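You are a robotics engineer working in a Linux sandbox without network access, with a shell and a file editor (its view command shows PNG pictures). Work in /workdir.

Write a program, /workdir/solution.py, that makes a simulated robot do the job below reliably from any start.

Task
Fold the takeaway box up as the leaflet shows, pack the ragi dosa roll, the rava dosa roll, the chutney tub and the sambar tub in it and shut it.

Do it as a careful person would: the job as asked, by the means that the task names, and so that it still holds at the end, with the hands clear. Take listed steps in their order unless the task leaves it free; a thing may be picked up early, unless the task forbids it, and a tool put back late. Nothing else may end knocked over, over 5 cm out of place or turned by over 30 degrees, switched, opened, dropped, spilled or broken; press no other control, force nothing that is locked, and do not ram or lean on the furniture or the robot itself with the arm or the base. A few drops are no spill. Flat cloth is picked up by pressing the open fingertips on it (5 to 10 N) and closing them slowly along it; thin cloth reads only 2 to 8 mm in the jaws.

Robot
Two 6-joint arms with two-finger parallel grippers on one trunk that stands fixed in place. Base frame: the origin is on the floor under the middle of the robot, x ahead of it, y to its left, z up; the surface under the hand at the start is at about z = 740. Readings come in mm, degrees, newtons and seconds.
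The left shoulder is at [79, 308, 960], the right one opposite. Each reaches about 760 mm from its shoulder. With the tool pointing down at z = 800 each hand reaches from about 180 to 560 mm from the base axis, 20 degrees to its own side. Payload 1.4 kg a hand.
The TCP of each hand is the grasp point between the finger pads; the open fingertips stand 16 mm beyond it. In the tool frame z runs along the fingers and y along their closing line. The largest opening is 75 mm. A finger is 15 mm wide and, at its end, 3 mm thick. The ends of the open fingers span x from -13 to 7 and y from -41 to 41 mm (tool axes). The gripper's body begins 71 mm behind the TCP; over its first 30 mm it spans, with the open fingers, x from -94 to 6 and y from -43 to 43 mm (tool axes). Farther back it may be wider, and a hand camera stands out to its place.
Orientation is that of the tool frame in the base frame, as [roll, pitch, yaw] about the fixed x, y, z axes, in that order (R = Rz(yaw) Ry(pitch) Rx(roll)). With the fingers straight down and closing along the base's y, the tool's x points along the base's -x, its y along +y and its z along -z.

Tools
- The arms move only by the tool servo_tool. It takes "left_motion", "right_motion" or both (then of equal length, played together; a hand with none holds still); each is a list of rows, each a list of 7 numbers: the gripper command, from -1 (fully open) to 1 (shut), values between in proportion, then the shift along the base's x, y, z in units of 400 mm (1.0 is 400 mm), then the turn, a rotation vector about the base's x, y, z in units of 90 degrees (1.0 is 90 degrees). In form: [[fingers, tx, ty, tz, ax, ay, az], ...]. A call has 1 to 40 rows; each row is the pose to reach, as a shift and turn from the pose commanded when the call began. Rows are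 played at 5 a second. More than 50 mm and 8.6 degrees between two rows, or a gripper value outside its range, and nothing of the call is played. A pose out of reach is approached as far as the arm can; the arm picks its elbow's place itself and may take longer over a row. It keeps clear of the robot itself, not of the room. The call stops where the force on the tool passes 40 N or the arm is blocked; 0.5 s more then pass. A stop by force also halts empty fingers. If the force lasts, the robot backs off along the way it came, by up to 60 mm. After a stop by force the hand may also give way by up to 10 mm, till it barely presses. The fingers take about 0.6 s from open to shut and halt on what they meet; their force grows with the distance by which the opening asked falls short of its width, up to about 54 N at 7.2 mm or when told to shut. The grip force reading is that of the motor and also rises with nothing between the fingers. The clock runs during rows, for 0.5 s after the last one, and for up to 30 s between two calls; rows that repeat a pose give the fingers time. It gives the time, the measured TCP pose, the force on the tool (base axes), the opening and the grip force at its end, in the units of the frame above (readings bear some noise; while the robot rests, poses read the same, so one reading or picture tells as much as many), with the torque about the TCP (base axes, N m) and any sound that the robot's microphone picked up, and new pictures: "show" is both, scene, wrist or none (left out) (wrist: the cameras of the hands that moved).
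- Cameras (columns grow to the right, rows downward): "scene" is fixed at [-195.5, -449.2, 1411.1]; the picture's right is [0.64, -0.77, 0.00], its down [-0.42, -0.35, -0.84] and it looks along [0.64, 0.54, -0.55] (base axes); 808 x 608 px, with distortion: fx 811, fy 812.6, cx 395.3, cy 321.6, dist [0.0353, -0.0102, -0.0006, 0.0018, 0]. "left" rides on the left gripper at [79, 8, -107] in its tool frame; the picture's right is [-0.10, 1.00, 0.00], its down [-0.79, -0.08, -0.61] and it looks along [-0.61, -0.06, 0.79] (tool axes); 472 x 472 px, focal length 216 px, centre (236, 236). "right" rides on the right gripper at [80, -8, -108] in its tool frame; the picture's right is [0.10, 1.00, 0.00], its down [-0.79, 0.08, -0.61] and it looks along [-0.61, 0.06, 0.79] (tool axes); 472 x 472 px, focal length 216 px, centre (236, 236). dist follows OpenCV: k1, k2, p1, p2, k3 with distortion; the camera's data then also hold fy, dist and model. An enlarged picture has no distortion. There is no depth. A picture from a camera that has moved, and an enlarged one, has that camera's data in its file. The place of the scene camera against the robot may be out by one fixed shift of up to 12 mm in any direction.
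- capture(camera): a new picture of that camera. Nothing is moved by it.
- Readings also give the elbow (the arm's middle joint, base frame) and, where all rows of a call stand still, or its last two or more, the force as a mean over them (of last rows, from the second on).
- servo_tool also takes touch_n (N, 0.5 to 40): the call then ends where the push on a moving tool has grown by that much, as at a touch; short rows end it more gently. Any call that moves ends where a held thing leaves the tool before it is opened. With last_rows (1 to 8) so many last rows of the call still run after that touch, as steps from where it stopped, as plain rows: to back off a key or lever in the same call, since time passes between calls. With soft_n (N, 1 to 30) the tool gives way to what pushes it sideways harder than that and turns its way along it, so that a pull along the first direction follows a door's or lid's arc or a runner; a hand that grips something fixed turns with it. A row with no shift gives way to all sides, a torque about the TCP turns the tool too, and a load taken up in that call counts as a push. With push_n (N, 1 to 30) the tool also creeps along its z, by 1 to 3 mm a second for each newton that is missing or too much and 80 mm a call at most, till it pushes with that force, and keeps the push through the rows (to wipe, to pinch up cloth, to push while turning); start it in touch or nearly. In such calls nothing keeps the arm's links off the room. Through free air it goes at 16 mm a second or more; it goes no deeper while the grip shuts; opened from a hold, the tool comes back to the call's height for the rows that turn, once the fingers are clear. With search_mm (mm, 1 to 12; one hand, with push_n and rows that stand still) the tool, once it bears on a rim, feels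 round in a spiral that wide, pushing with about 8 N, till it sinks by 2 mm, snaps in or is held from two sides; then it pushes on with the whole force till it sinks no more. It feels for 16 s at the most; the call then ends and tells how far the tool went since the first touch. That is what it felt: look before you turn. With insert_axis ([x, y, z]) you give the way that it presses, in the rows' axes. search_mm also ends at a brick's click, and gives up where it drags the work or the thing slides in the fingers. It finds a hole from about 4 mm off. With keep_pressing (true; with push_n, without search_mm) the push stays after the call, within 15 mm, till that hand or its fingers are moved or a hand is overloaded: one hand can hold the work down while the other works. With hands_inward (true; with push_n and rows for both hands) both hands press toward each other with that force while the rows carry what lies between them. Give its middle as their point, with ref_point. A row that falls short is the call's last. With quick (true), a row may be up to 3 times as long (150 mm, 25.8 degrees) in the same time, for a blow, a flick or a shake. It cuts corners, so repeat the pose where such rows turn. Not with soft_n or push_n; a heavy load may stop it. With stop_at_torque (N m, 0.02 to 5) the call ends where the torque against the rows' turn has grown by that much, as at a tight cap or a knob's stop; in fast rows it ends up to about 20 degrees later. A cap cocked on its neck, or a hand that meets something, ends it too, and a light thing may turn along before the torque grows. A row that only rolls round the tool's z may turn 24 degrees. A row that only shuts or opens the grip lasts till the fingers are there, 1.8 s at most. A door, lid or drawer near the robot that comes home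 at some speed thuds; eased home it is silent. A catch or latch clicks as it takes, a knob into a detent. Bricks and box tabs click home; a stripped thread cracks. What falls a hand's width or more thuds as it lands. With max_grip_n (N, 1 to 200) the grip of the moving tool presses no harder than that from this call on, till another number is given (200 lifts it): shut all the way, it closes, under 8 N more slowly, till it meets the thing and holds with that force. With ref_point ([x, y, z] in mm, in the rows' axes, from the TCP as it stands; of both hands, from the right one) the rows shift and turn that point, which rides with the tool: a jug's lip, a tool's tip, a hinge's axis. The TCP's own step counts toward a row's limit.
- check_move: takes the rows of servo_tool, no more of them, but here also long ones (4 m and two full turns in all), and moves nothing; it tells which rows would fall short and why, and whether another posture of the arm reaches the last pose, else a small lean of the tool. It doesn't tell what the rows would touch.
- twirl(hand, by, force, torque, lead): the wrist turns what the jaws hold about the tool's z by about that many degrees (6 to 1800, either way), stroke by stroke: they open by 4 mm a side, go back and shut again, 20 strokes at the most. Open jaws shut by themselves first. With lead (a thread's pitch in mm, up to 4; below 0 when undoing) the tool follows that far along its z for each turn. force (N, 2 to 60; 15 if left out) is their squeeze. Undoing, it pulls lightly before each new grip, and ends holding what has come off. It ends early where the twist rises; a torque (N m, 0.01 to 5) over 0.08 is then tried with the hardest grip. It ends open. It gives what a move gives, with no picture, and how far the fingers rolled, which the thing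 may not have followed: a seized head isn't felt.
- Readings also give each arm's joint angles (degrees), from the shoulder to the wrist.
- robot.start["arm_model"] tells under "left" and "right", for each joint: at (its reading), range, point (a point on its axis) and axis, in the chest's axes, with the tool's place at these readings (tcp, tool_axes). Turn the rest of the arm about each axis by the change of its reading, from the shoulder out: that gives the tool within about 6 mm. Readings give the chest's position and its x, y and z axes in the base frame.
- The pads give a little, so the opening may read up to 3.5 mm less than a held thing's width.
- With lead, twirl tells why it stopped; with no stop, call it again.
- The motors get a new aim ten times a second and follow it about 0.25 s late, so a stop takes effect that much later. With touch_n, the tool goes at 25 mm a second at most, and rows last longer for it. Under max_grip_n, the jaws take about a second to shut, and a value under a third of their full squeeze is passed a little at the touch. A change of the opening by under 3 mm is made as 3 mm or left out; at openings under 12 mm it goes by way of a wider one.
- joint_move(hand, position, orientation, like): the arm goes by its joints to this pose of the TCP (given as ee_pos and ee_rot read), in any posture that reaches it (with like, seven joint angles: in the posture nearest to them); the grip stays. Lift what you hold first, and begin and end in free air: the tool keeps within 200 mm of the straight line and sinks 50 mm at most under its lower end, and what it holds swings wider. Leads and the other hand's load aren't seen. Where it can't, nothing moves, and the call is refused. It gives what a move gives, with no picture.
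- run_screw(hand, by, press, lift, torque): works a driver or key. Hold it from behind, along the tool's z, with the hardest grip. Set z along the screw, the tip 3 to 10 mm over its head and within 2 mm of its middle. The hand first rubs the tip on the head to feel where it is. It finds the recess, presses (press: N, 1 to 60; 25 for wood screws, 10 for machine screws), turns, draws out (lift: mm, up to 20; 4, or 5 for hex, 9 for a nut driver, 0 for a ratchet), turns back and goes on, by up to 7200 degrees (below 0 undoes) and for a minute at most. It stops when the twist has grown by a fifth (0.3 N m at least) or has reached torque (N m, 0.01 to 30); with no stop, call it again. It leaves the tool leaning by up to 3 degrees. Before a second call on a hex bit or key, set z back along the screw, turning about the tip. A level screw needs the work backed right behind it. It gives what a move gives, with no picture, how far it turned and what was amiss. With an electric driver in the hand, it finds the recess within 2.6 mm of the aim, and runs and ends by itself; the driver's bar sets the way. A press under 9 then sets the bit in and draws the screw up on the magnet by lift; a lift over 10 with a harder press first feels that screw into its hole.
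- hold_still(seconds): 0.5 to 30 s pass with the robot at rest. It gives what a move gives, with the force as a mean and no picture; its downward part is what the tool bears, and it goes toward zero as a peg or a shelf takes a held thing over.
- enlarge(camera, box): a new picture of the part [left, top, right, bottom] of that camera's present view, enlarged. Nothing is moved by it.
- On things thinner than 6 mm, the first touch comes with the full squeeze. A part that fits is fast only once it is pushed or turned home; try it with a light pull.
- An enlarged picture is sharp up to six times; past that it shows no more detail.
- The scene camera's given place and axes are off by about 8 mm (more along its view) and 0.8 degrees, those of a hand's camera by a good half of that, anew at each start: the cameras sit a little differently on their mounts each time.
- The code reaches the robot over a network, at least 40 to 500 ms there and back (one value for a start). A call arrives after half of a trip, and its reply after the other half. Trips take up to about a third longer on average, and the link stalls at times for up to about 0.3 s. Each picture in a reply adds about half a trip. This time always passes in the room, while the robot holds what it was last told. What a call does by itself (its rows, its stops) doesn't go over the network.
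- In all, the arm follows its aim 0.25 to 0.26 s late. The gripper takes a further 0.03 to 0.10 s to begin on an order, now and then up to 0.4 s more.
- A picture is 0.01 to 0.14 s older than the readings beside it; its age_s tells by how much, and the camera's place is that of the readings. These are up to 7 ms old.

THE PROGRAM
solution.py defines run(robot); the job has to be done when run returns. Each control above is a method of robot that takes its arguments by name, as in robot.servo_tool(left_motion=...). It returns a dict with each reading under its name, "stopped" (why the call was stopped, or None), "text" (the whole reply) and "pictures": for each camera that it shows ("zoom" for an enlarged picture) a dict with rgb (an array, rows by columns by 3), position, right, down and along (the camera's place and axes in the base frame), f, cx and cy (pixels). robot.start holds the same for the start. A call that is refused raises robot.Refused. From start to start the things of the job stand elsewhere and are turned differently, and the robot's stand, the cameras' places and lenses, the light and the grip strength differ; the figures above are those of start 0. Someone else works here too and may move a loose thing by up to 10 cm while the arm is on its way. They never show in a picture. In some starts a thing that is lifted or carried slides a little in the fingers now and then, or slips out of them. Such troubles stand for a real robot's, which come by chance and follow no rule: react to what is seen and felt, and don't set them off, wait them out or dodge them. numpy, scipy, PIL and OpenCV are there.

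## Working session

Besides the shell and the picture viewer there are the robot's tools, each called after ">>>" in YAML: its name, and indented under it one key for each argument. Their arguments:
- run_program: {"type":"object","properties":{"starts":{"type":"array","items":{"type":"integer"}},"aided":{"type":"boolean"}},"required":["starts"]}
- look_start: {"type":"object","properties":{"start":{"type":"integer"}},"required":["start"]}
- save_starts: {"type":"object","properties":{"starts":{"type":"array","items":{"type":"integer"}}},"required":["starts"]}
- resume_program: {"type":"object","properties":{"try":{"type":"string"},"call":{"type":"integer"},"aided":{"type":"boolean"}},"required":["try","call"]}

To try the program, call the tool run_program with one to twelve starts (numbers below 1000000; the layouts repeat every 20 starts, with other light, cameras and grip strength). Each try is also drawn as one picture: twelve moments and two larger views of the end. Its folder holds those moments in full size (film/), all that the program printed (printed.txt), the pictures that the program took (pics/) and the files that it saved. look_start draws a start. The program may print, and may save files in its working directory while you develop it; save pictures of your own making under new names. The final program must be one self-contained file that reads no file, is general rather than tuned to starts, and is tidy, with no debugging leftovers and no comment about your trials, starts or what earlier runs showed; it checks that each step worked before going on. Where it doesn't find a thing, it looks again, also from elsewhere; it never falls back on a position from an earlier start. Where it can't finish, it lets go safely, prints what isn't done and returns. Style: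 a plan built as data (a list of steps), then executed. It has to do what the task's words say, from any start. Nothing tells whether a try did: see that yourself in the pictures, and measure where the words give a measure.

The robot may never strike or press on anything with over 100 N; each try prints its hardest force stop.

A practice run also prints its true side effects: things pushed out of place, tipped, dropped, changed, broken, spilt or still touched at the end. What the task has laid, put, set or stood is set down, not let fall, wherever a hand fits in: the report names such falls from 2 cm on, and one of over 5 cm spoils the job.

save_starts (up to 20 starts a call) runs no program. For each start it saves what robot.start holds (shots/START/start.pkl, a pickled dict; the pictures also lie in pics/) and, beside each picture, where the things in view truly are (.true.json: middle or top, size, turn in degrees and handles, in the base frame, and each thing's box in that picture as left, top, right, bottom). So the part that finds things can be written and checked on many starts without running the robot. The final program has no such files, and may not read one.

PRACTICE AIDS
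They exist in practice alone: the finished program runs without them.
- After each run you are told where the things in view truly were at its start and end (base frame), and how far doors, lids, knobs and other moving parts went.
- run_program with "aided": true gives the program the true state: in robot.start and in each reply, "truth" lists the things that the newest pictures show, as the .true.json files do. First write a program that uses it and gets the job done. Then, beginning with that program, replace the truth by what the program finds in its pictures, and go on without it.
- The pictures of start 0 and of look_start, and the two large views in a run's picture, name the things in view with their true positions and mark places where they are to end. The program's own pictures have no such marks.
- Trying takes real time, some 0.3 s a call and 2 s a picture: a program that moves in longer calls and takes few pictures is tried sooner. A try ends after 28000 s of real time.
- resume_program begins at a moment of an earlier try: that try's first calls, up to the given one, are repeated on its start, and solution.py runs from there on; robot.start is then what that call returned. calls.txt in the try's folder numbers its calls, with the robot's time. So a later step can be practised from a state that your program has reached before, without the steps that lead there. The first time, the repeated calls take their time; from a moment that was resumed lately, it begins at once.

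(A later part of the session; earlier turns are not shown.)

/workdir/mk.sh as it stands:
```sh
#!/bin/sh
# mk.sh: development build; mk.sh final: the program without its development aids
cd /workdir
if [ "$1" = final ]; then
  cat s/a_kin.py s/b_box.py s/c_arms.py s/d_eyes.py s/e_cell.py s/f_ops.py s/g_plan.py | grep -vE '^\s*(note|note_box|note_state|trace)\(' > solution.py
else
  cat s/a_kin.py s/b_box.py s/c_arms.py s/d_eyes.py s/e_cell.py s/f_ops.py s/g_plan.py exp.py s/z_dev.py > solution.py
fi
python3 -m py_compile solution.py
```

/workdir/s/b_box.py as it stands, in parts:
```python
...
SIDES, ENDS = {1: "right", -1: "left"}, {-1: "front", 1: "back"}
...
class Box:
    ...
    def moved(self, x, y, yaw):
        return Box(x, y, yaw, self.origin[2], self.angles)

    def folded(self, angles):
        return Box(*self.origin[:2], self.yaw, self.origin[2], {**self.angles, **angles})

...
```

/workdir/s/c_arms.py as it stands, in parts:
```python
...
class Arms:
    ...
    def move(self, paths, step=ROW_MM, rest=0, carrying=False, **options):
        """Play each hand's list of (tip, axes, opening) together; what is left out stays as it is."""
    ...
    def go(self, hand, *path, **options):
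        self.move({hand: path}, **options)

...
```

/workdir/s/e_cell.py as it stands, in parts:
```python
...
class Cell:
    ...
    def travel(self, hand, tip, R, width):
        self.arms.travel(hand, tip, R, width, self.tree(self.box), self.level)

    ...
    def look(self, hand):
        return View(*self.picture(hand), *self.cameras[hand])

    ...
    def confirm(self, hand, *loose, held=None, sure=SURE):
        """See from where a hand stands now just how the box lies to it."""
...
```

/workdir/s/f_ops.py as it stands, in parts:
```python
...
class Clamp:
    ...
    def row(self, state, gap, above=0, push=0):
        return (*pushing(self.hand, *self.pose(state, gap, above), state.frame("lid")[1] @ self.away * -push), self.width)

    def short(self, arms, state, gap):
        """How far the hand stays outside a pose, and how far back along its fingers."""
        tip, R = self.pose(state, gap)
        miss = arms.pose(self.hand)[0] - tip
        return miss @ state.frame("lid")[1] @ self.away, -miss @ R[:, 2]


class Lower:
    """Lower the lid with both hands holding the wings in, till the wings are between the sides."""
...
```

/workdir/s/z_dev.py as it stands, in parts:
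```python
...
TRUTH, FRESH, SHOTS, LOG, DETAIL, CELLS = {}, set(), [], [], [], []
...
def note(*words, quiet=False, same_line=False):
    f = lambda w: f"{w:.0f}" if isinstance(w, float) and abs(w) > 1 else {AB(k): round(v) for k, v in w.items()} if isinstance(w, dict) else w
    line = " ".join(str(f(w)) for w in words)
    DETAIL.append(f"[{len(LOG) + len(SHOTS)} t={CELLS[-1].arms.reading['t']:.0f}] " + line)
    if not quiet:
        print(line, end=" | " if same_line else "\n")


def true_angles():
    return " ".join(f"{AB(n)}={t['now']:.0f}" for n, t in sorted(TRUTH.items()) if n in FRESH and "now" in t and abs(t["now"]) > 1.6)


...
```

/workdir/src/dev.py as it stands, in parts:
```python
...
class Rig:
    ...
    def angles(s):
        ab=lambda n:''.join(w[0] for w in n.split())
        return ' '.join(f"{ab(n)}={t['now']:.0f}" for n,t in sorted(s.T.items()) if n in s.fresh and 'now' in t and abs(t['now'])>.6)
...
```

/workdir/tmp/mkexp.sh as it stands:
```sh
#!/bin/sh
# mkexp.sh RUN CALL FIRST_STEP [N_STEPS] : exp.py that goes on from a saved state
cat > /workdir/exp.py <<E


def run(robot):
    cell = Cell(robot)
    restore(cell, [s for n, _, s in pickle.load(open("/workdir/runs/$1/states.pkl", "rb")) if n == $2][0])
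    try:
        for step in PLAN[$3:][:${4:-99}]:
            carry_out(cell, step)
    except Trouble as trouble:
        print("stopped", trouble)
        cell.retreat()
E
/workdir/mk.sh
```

View /workdir/tmp/m.png

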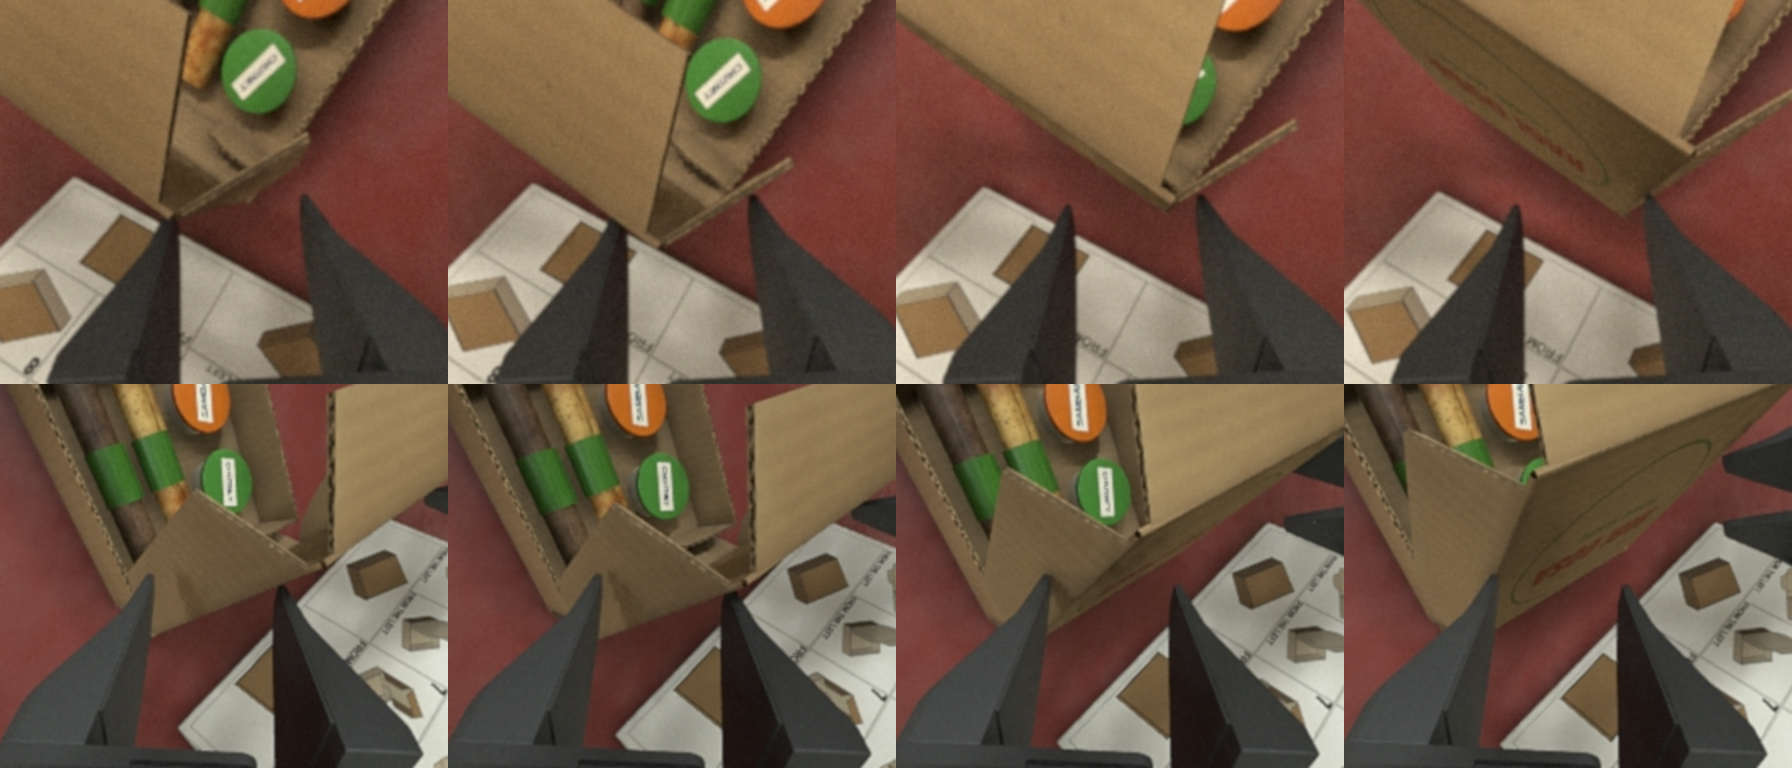

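```bash
cd /workdir; cat > tmp/lowexp.sh <<'X'
#!/bin/sh
# lowexp.sh RUN CALL TOTAL STEP
cd /workdir; tmp/mkexp.sh $1 $2 10 1; cat >> exp.py <<E

TOTAL, STEP = $3, $4
def states(self, box):
    first = np.array([box.angles["back wall"], box.angles["lid"]])
    lid = np.clip(first[1] + 9 + (TOTAL - 108) / 4, 40, 50)
    rising = [box.folded({"back wall": a, "lid": b}) for a, b in np.linspace(first, (max(TOTAL - lid, first[0]), lid), 5)]
    inside = rising[-1].folded({f"{side} lid wing": 100 for side in SIDES.values()})
    sinking = [s for s in self.SINKING if sum(s) > TOTAL + 4]
    return rising, [inside] + [inside.moved(*(box.origin - k * self.SLIDE * box.V)[:2], box.yaw).folded({"back wall": a, "lid": b})
                               for k, (a, b) in zip(np.linspace(0, 1, len(sinking)), sinking)]
Lower.states = states
def probe(self):
    cell, arms, (first, second) = self.cell, self.cell.arms, self.clamps
    print("lower", self.margin, *[(c.hand, c.width, c.share, c.R.round(2).T.tolist()) for c in self.clamps])
    cell.travel(first.hand, *first.row(cell.box, 34, 24))
    cell.confirm(first.hand, "back wall", "lid")
    rising = self.states(cell.box)[0]
    arms.go(first.hand, first.row(cell.box, 34, 20), first.row(cell.box, 24, 10), *(first.row(state, 24) for state in rising), step=15)
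    cell.box = rising[-1]
    cell.travel(second.hand, *second.row(cell.box, 34, 24))
    cell.confirm(second.hand)
    print(DETAIL[-1])
    sinking = self.states(rising[0].moved(*cell.box.place))[1]
    arms.go(second.hand, second.row(cell.box, 24, 8), step=15)
    arms.move({c.hand: [c.row(sinking[0], 20)] for c in self.clamps}, step=7)
    note("ready", true_angles(), TRUTH.get("takeaway box", {}).get("centre"))
    arms.move({c.hand: [c.row(sinking[0], -7, 0, 7)] for c in self.clamps}, step=STEP, rest=1)
    for state in sinking:
        arms.move({c.hand: [c.row(state, -7, 0, 7)] for c in self.clamps}, step=10, rest=1)
        note("down", true_angles(), TRUTH.get("takeaway box", {}).get("centre"), *[np.array(c.short(arms, state, -7)) for c in self.clamps])
        cell.look("left"), cell.look("right")
    arms.move({c.hand: [c.row(state, 8), c.row(state, 22, 12), c.row(state, 30, 30)] for c in self.clamps}, step=10)
    note("off", true_angles())
    raise KeyboardInterrupt
Lower.run = probe
_r = run
def run(robot):
    with contextlib.suppress(KeyboardInterrupt):
        _r(robot)
E
./mk.sh
X
chmod +x tmp/lowexp.sh; tmp/lowexp.sh 074_start38 693 123 7
```

```text
(no output)
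```

>>> resume_program:
  try: "074_start38"
  call: 693
  aided: true

```text
start 38: the program ran to its end; ended at 1659 s after 24 calls; force stops 0; side effects: dosa box roll is still touched; dosa box lid is still touched; picture: runs/080_start38/film.png
truly, at the start (base frame, mm): takeaway box middle [391.0, 151.0, 741.0], turned 148.0 degrees; ragi dosa roll middle [404.0, -401.0, 756.0], turned -173.0 degrees; takeaway box inside top [390.0, 149.0, 743.0], turned 148.0 degrees; rava dosa roll middle [345.0, -407.0, 756.0], turned -176.0 degrees; chutney tub middle [389.0, 494.0, 754.0], turned 30.0 degrees; sambar tub middle [557.0, 357.0, 754.0], turned -9.0 degrees; takeaway box lid middle [261.0, -53.0, 741.0], turned to 0.0 degrees (shut 90.0, open 0.0); takeaway box left lid wing middle [350.0, -114.0, 741.0], turned to 0.0 degrees (shut 90.0, open 0.0); takeaway box lid flap middle [200.0, -148.0, 741.0], turned to 0.0 degrees (shut 90.0, open 0.0); takeaway box right lid wing middle [168.0, 2.0, 741.0], turned to 0.0 degrees (shut 90.0, open 0.0); takeaway box back wall middle [324.0, 47.0, 741.0], turned to -0.0 degrees (shut 90.0, open 0.0); takeaway box right front ear middle [357.0, 318.0, 741.0], turned to -0.0 degrees (shut 90.0, open 0.0); takeaway box left back ear middle [424.0, -16.0, 741.0], turned to 0.0 degrees (shut 90.0, open 0.0); takeaway box right back ear middle [225.0, 111.0, 741.0], turned to 0.0 degrees (shut 90.0, open 0.0); takeaway box inner wall middle [489.0, 305.0, 741.0], turned to -0.0 degrees (shut 90.0, open 0.0); takeaway box wall top middle [473.0, 280.0, 741.0], turned to -0.0 degrees (shut 90.0, open 0.0)
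truly, at the end (base frame, mm): takeaway box middle [252.0, 66.0, 741.0], turned -93.0 degrees; ragi dosa roll middle [253.0, 14.0, 755.0], turned -94.0 degrees; takeaway box inside top [253.0, 65.0, 743.0], turned -93.0 degrees; rava dosa roll middle [256.0, 55.0, 755.0], turned 87.0 degrees; chutney tub middle [294.0, 106.0, 757.0], turned -22.0 degrees; sambar tub middle [224.0, 112.0, 757.0], turned 157.0 degrees; takeaway box left lid wing middle [315.0, 157.0, 871.0], turned to 67.1 degrees (shut 90.0, open 0.0); takeaway box right lid wing middle [305.0, -32.0, 870.0], turned to 69.2 degrees (shut 90.0, open 0.0); takeaway box lid middle [329.0, 61.0, 875.0], turned to 43.7 degrees (shut 90.0, open 0.0); takeaway box left back ear middle [347.0, 123.0, 768.0], turned to 91.8 degrees (shut 90.0, open 0.0); takeaway box back wall middle [357.0, 60.0, 767.0], turned to 70.2 degrees (shut 90.0, open 0.0); takeaway box right side middle [247.0, -26.0, 768.0], turned to 89.2 degrees (shut 90.0, open 0.0); takeaway box lid flap middle [270.0, 65.0, 958.0], turned to 67.2 degrees (shut 90.0, open 0.0); takeaway box right back ear middle [342.0, -2.0, 768.0], turned to 89.4 degrees (shut 90.0, open 0.0); takeaway box left side middle [257.0, 157.0, 768.0], turned to 89.2 degrees (shut 90.0, open 0.0); leaflet middle [669.0, 69.0, 873.0], turned -95.0 degrees
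truly, parts that move: takeaway box lid turns from 90 (shut) to 0 (open) degrees: 0 at the start, 0 to 49.3 on the way, 43.7 at the end; takeaway box left lid wing turns from 90 (shut) to 0 (open) degrees: 0 at the start, 0 to 67.7 on the way, 67.1 at the end; takeaway box lid flap turns from 90 (shut) to 0 (open) degrees: 0 at the start, 0 to 67.6 on the way, 67.2 at the end; takeaway box right lid wing turns from 90 (shut) to 0 (open) degrees: 0 at the start, 0 to 74.7 on the way, 69.2 at the end; takeaway box back wall turns from 90 (shut) to 0 (open) degrees: -0 at the start, -0 to 79.9 on the way, 70.2 at the end; takeaway box right front ear turns from 90 (shut) to 0 (open) degrees: -0 at the start, -0 to -0 on the way, -0 at the end; takeaway box left back ear turns from 90 (shut) to 0 (open) degrees: 0 at the start, 0 to 92 on the way, 91.8 at the end; takeaway box right back ear turns from 90 (shut) to 0 (open) degrees: 0 at the start, 0 to 89.6 on the way, 89.4 at the end
lower 21.599203314527802 ('right', 52, 0, [[-0.18, 0.91, 0.36], [-0.73, 0.13, -0.67], [-0.66, -0.38, 0.64]]) ('left', 52, 0.35, [[0.22, 0.74, 0.63], [-0.76, -0.28, 0.59], [0.61, -0.61, 0.5]])
[5 t=1638] confirm [339.  18. 257.] [-6.9  2.2  1.3] [0.7] [-0.2  0.2 -0.   0.4  0.9  1.7] fw=88 wt=89 iw=90 bw=79(75) l=44(49) lf=69 rs=93 rlw=74 rfe=93 rbe=88 ls=90 llw=69 lfe=92 lbe=94
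ready bw=76 lbe=92 llw=68 ls=89 l=49 lf=68 rbe=90 rlw=74 rs=90 wt=90 [346.0, 16.0, 741.0]
down bw=76 lbe=92 llw=68 ls=89 l=49 lf=68 rbe=90 rlw=75 rs=90 wt=90 [323.0, 33.0, 741.0] [-8.3  0.2] [-11.7   0.6]
down bw=78 lbe=92 llw=68 ls=89 l=49 lf=67 rbe=90 rlw=73 rs=90 wt=90 [314.0, 38.0, 741.0] [-10.3   2. ] [-13.5   1.4]
down bw=78 lbe=92 llw=68 ls=89 l=49 lf=67 rbe=90 rlw=70 rs=89 wt=90 [286.0, 47.0, 741.0] [-9.2  0.5] [-15.5   2.7]
down bw=79 lbe=92 llw=68 ls=89 l=49 lf=67 rbe=89 rlw=70 rs=89 wt=90 [268.0, 52.0, 741.0] [-8.1  1.5] [-17.    3.1]
down bw=80 lbe=92 llw=67 ls=89 l=49 lf=67 rbe=89 rlw=70 rs=90 wt=90 [264.0, 55.0, 741.0] [-5.8  1.4] [-18.7   3.9]
off bw=70 fw=90 lbe=92 llw=67 ls=89 l=44 lf=67 rbe=89 rlw=69 rs=89 wt=90
```

```bash
cd /workdir; tmp/lowexp.sh 074_start38 693 108 44
```

```text
(no output)
```

>>> resume_program:
  try: "074_start38"
  call: 693
  aided: true

```text
start 38: the program ran to its end; ended at 1660 s after 27 calls; force stops 0; side effects: none; picture: runs/081_start38/film.png
truly, at the start (base frame, mm): takeaway box middle [391.0, 151.0, 741.0], turned 148.0 degrees; ragi dosa roll middle [404.0, -401.0, 756.0], turned -173.0 degrees; takeaway box inside top [390.0, 149.0, 743.0], turned 148.0 degrees; rava dosa roll middle [345.0, -407.0, 756.0], turned -176.0 degrees; chutney tub middle [389.0, 494.0, 754.0], turned 30.0 degrees; sambar tub middle [557.0, 357.0, 754.0], turned -9.0 degrees; takeaway box lid middle [261.0, -53.0, 741.0], turned to 0.0 degrees (shut 90.0, open 0.0); takeaway box left lid wing middle [350.0, -114.0, 741.0], turned to 0.0 degrees (shut 90.0, open 0.0); takeaway box lid flap middle [200.0, -148.0, 741.0], turned to 0.0 degrees (shut 90.0, open 0.0); takeaway box right lid wing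 middle [168.0, 2.0, 741.0], turned to 0.0 degrees (shut 90.0, open 0.0); takeaway box back wall middle [324.0, 47.0, 741.0], turned to -0.0 degrees (shut 90.0, open 0.0); takeaway box right front ear middle [357.0, 318.0, 741.0], turned to -0.0 degrees (shut 90.0, open 0.0); takeaway box left back ear middle [424.0, -16.0, 741.0], turned to 0.0 degrees (shut 90.0, open 0.0); takeaway box right back ear middle [225.0, 111.0, 741.0], turned to 0.0 degrees (shut 90.0, open 0.0); takeaway box inner wall middle [489.0, 305.0, 741.0], turned to -0.0 degrees (shut 90.0, open 0.0); takeaway box wall top middle [473.0, 280.0, 741.0], turned to -0.0 degrees (shut 90.0, open 0.0)
truly, at the end (base frame, mm): takeaway box middle [339.0, 14.0, 741.0], turned -105.0 degrees; ragi dosa roll middle [329.0, -37.0, 755.0], turned -105.0 degrees; rava dosa roll middle [340.0, 3.0, 755.0], turned 76.0 degrees; sambar tub middle [318.0, 64.0, 757.0], turned 146.0 degrees; takeaway box right lid wing middle [318.0, -71.0, 814.0], turned to 88.3 degrees (shut 90.0, open 0.0); takeaway box left lid wing middle [363.0, 98.0, 814.0], turned to 87.5 degrees (shut 90.0, open 0.0); takeaway box right side middle [316.0, -75.0, 768.0], turned to 90.2 degrees (shut 90.0, open 0.0); takeaway box left side middle [363.0, 102.0, 768.0], turned to 89.2 degrees (shut 90.0, open 0.0); takeaway box lid middle [351.0, 11.0, 831.0], turned to 65.9 degrees (shut 90.0, open 0.0); takeaway box lid flap middle [255.0, 36.0, 853.0], turned to 67.5 degrees (shut 90.0, open 0.0); takeaway box left front ear middle [265.0, 98.0, 768.0], turned to 89.6 degrees (shut 90.0, open 0.0); takeaway box wall top middle [249.0, 38.0, 795.0], turned to 90.2 degrees (shut 90.0, open 0.0); takeaway box inner wall middle [253.0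, 37.0, 768.0], turned to 89.1 degrees (shut 90.0, open 0.0); takeaway box front wall middle [246.0, 38.0, 768.0], turned to 89.5 degrees (shut 90.0, open 0.0); takeaway box back wall middle [433.0, -11.0, 768.0], turned to 90.5 degrees (shut 90.0, open 0.0); leaflet middle [669.0, 69.0, 873.0], turned -95.0 degrees
truly, parts that move: takeaway box lid turns from 90 (shut) to 0 (open) degrees: 0 at the start, 0 to 65.9 on the way, 65.9 at the end; takeaway box left lid wing turns from 90 (shut) to 0 (open) degrees: 0 at the start, 0 to 110.4 on the way, 87.5 at the end; takeaway box lid flap turns from 90 (shut) to 0 (open) degrees: 0 at the start, 0 to 67.6 on the way, 67.5 at the end; takeaway box right lid wing turns from 90 (shut) to 0 (open) degrees: 0 at the start, 0 to 111.2 on the way, 88.3 at the end; takeaway box back wall turns from 90 (shut) to 0 (open) degrees: -0 at the start, -0 to 90.5 on the way, 90.5 at the end; takeaway box right front ear turns from 90 (shut) to 0 (open) degrees: -0 at the start, -0 to -0 on the way, -0 at the end; takeaway box left back ear turns from 90 (shut) to 0 (open) degrees: 0 at the start, 0 to 92 on the way, 91.9 at the end; takeaway box right back ear turns from 90 (shut) to 0 (open) degrees: 0 at the start, 0 to 90 on the way, 90 at the end
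lower 21.599203314527802 ('right', 52, 0, [[-0.18, 0.91, 0.36], [-0.73, 0.13, -0.67], [-0.66, -0.38, 0.64]]) ('left', 52, 0.35, [[0.49, 0.66, 0.57], [-0.76, -0.0, 0.65], [0.43, -0.75, 0.5]])
[5 t=1637] confirm [338.  20. 257.] [-7.9  4.4  1.4] [0.87] [ 0.3  0.  -0.   0.5  0.7  0.7] fw=88 wt=89 iw=90 bw=68 l=41 lf=69 rs=93 rlw=74 rfe=93 rbe=88 ls=90 llw=69 lfe=92 lbe=94
ready bw=66 lbe=92 llw=68 ls=89 l=43 lf=68 rbe=90 rlw=74 rs=90 wt=90 [346.0, 16.0, 741.0]
down bw=66 lbe=92 llw=110 ls=89 l=43 lf=68 rbe=90 rlw=107 rs=90 wt=90 [346.0, 15.0, 741.0] [-3.1 -0.2] [-5.5  1.1]
down bw=74 lbe=92 llw=110 ls=89 l=47 lf=68 rbe=90 rlw=108 rs=90 wt=90 [346.0, 15.0, 741.0] [-3.9 -0.2] [-5.6  1.4]
down lbe=92 lfe=90 llw=110 ls=89 l=48 lf=68 rbe=90 rlw=109 rs=90 wt=90 [345.0, 15.0, 741.0] [-4.4 -0.2] [-6.3  1.6]
down lbe=92 lfe=90 llw=110 ls=89 l=50 lf=68 rbe=90 rlw=110 rs=90 wt=90 [345.0, 14.0, 741.0] [-4.5  0.3] [-7.   1.5]
down fw=90 iw=89 llw=109 ls=89 l=57 lf=68 rbe=90 rlw=111 rs=90 wt=90 [341.0, 15.0, 741.0] [-5.3  0.8] [-7.5  2.5]
down fw=90 iw=89 lfe=90 llw=107 ls=89 l=64 lf=68 rlw=111 rs=90 wt=90 [341.0, 14.0, 741.0] [-5.4  1. ] [-7.6  2.3]
off lbe=92 lfe=90 llw=88 ls=89 l=66 lf=68 rbe=90 rlw=88 rs=90 wt=90
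```

```bash
cd /workdir && cat mk.sh && wc -l s/*.py && cat exp.py | head -50
```

```text
#!/bin/sh
# mk.sh: development build; mk.sh final: the program without its development aids
cd /workdir
if [ "$1" = final ]; then
  cat s/a_kin.py s/b_box.py s/c_arms.py s/d_eyes.py s/e_cell.py s/f_ops.py s/g_plan.py | grep -vE '^\s*(note|note_box|note_state|trace)\(' > solution.py
else
  cat s/a_kin.py s/b_box.py s/c_arms.py s/d_eyes.py s/e_cell.py s/f_ops.py s/g_plan.py exp.py s/z_dev.py > solution.py
fi
python3 -m py_compile solution.py
   192 s/a_kin.py
   103 s/b_box.py
   138 s/c_arms.py
   410 s/d_eyes.py
   381 s/e_cell.py
   757 s/f_ops.py
    95 s/g_plan.py
    82 s/z_dev.py
  2158 total


def run(robot):
    cell = Cell(robot)
    restore(cell, [s for n, _, s in pickle.load(open("/workdir/runs/074_start38/states.pkl", "rb")) if n == 693][0])
    try:
        for step in PLAN[10:][:1]:
            carry_out(cell, step)
    except Trouble as trouble:
        print("stopped", trouble)
        cell.retreat()

TOTAL, STEP = 108, 44
def states(self, box):
    first = np.array([box.angles["back wall"], box.angles["lid"]])
    lid = np.clip(first[1] + 9 + (TOTAL - 108) / 4, 40, 50)
    rising = [box.folded({"back wall": a, "lid": b}) for a, b in np.linspace(first, (max(TOTAL - lid, first[0]), lid), 5)]
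    inside = rising[-1].folded({f"{side} lid wing": 100 for side in SIDES.values()})
    sinking = [s for s in self.SINKING if sum(s) > TOTAL + 4]
    return rising, [inside] + [inside.moved(*(box.origin - k * self.SLIDE * box.V)[:2], box.yaw).folded({"back wall": a, "lid": b})
                               for k, (a, b) in zip(np.linspace(0, 1, len(sinking)), sinking)]
Lower.states = states
def probe(self):
    cell, arms, (first, second) = self.cell, self.cell.arms, self.clamps
    print("lower", self.margin, *[(c.hand, c.width, c.share, c.R.round(2).T.tolist()) for c in self.clamps])
    cell.travel(first.hand, *first.row(cell.box, 34, 24))
    cell.confirm(first.hand, "back wall", "lid")
    rising = self.states(cell.box)[0]
    arms.go(first.hand, first.row(cell.box, 34, 20), first.row(cell.box, 24, 10), *(first.row(state, 24) for state in rising), step=15)
    cell.box = rising[-1]
    cell.travel(second.hand, *second.row(cell.box, 34, 24))
    cell.confirm(second.hand)
    print(DETAIL[-1])
    sinking = self.states(rising[0].moved(*cell.box.place))[1]
    arms.go(second.hand, second.row(cell.box, 24, 8), step=15)
    arms.move({c.hand: [c.row(sinking[0], 20)] for c in self.clamps}, step=7)
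    note("ready", true_angles(), TRUTH.get("takeaway box", {}).get("centre"))
    arms.move({c.hand: [c.row(sinking[0], -7, 0, 7)] for c in self.clamps}, step=STEP, rest=1)
    for state in sinking:
        arms.move({c.hand: [c.row(state, -7, 0, 7)] for c in self.clamps}, step=10, rest=1)
        note("down", true_angles(), TRUTH.get("takeaway box", {}).get("centre"), *[np.array(c.short(arms, state, -7)) for c in self.clamps])
        cell.look("left"), cell.look("right")
    arms.move({c.hand: [c.row(state, 8), c.row(state, 22, 12), c.row(state, 30, 30)] for c in self.clamps}, step=10)
    note("off", true_angles())
    raise KeyboardInterrupt
Lower.run = probe
_r = run
def run(robot):
    with contextlib.suppress(KeyboardInterrupt):
        _r(robot)
```

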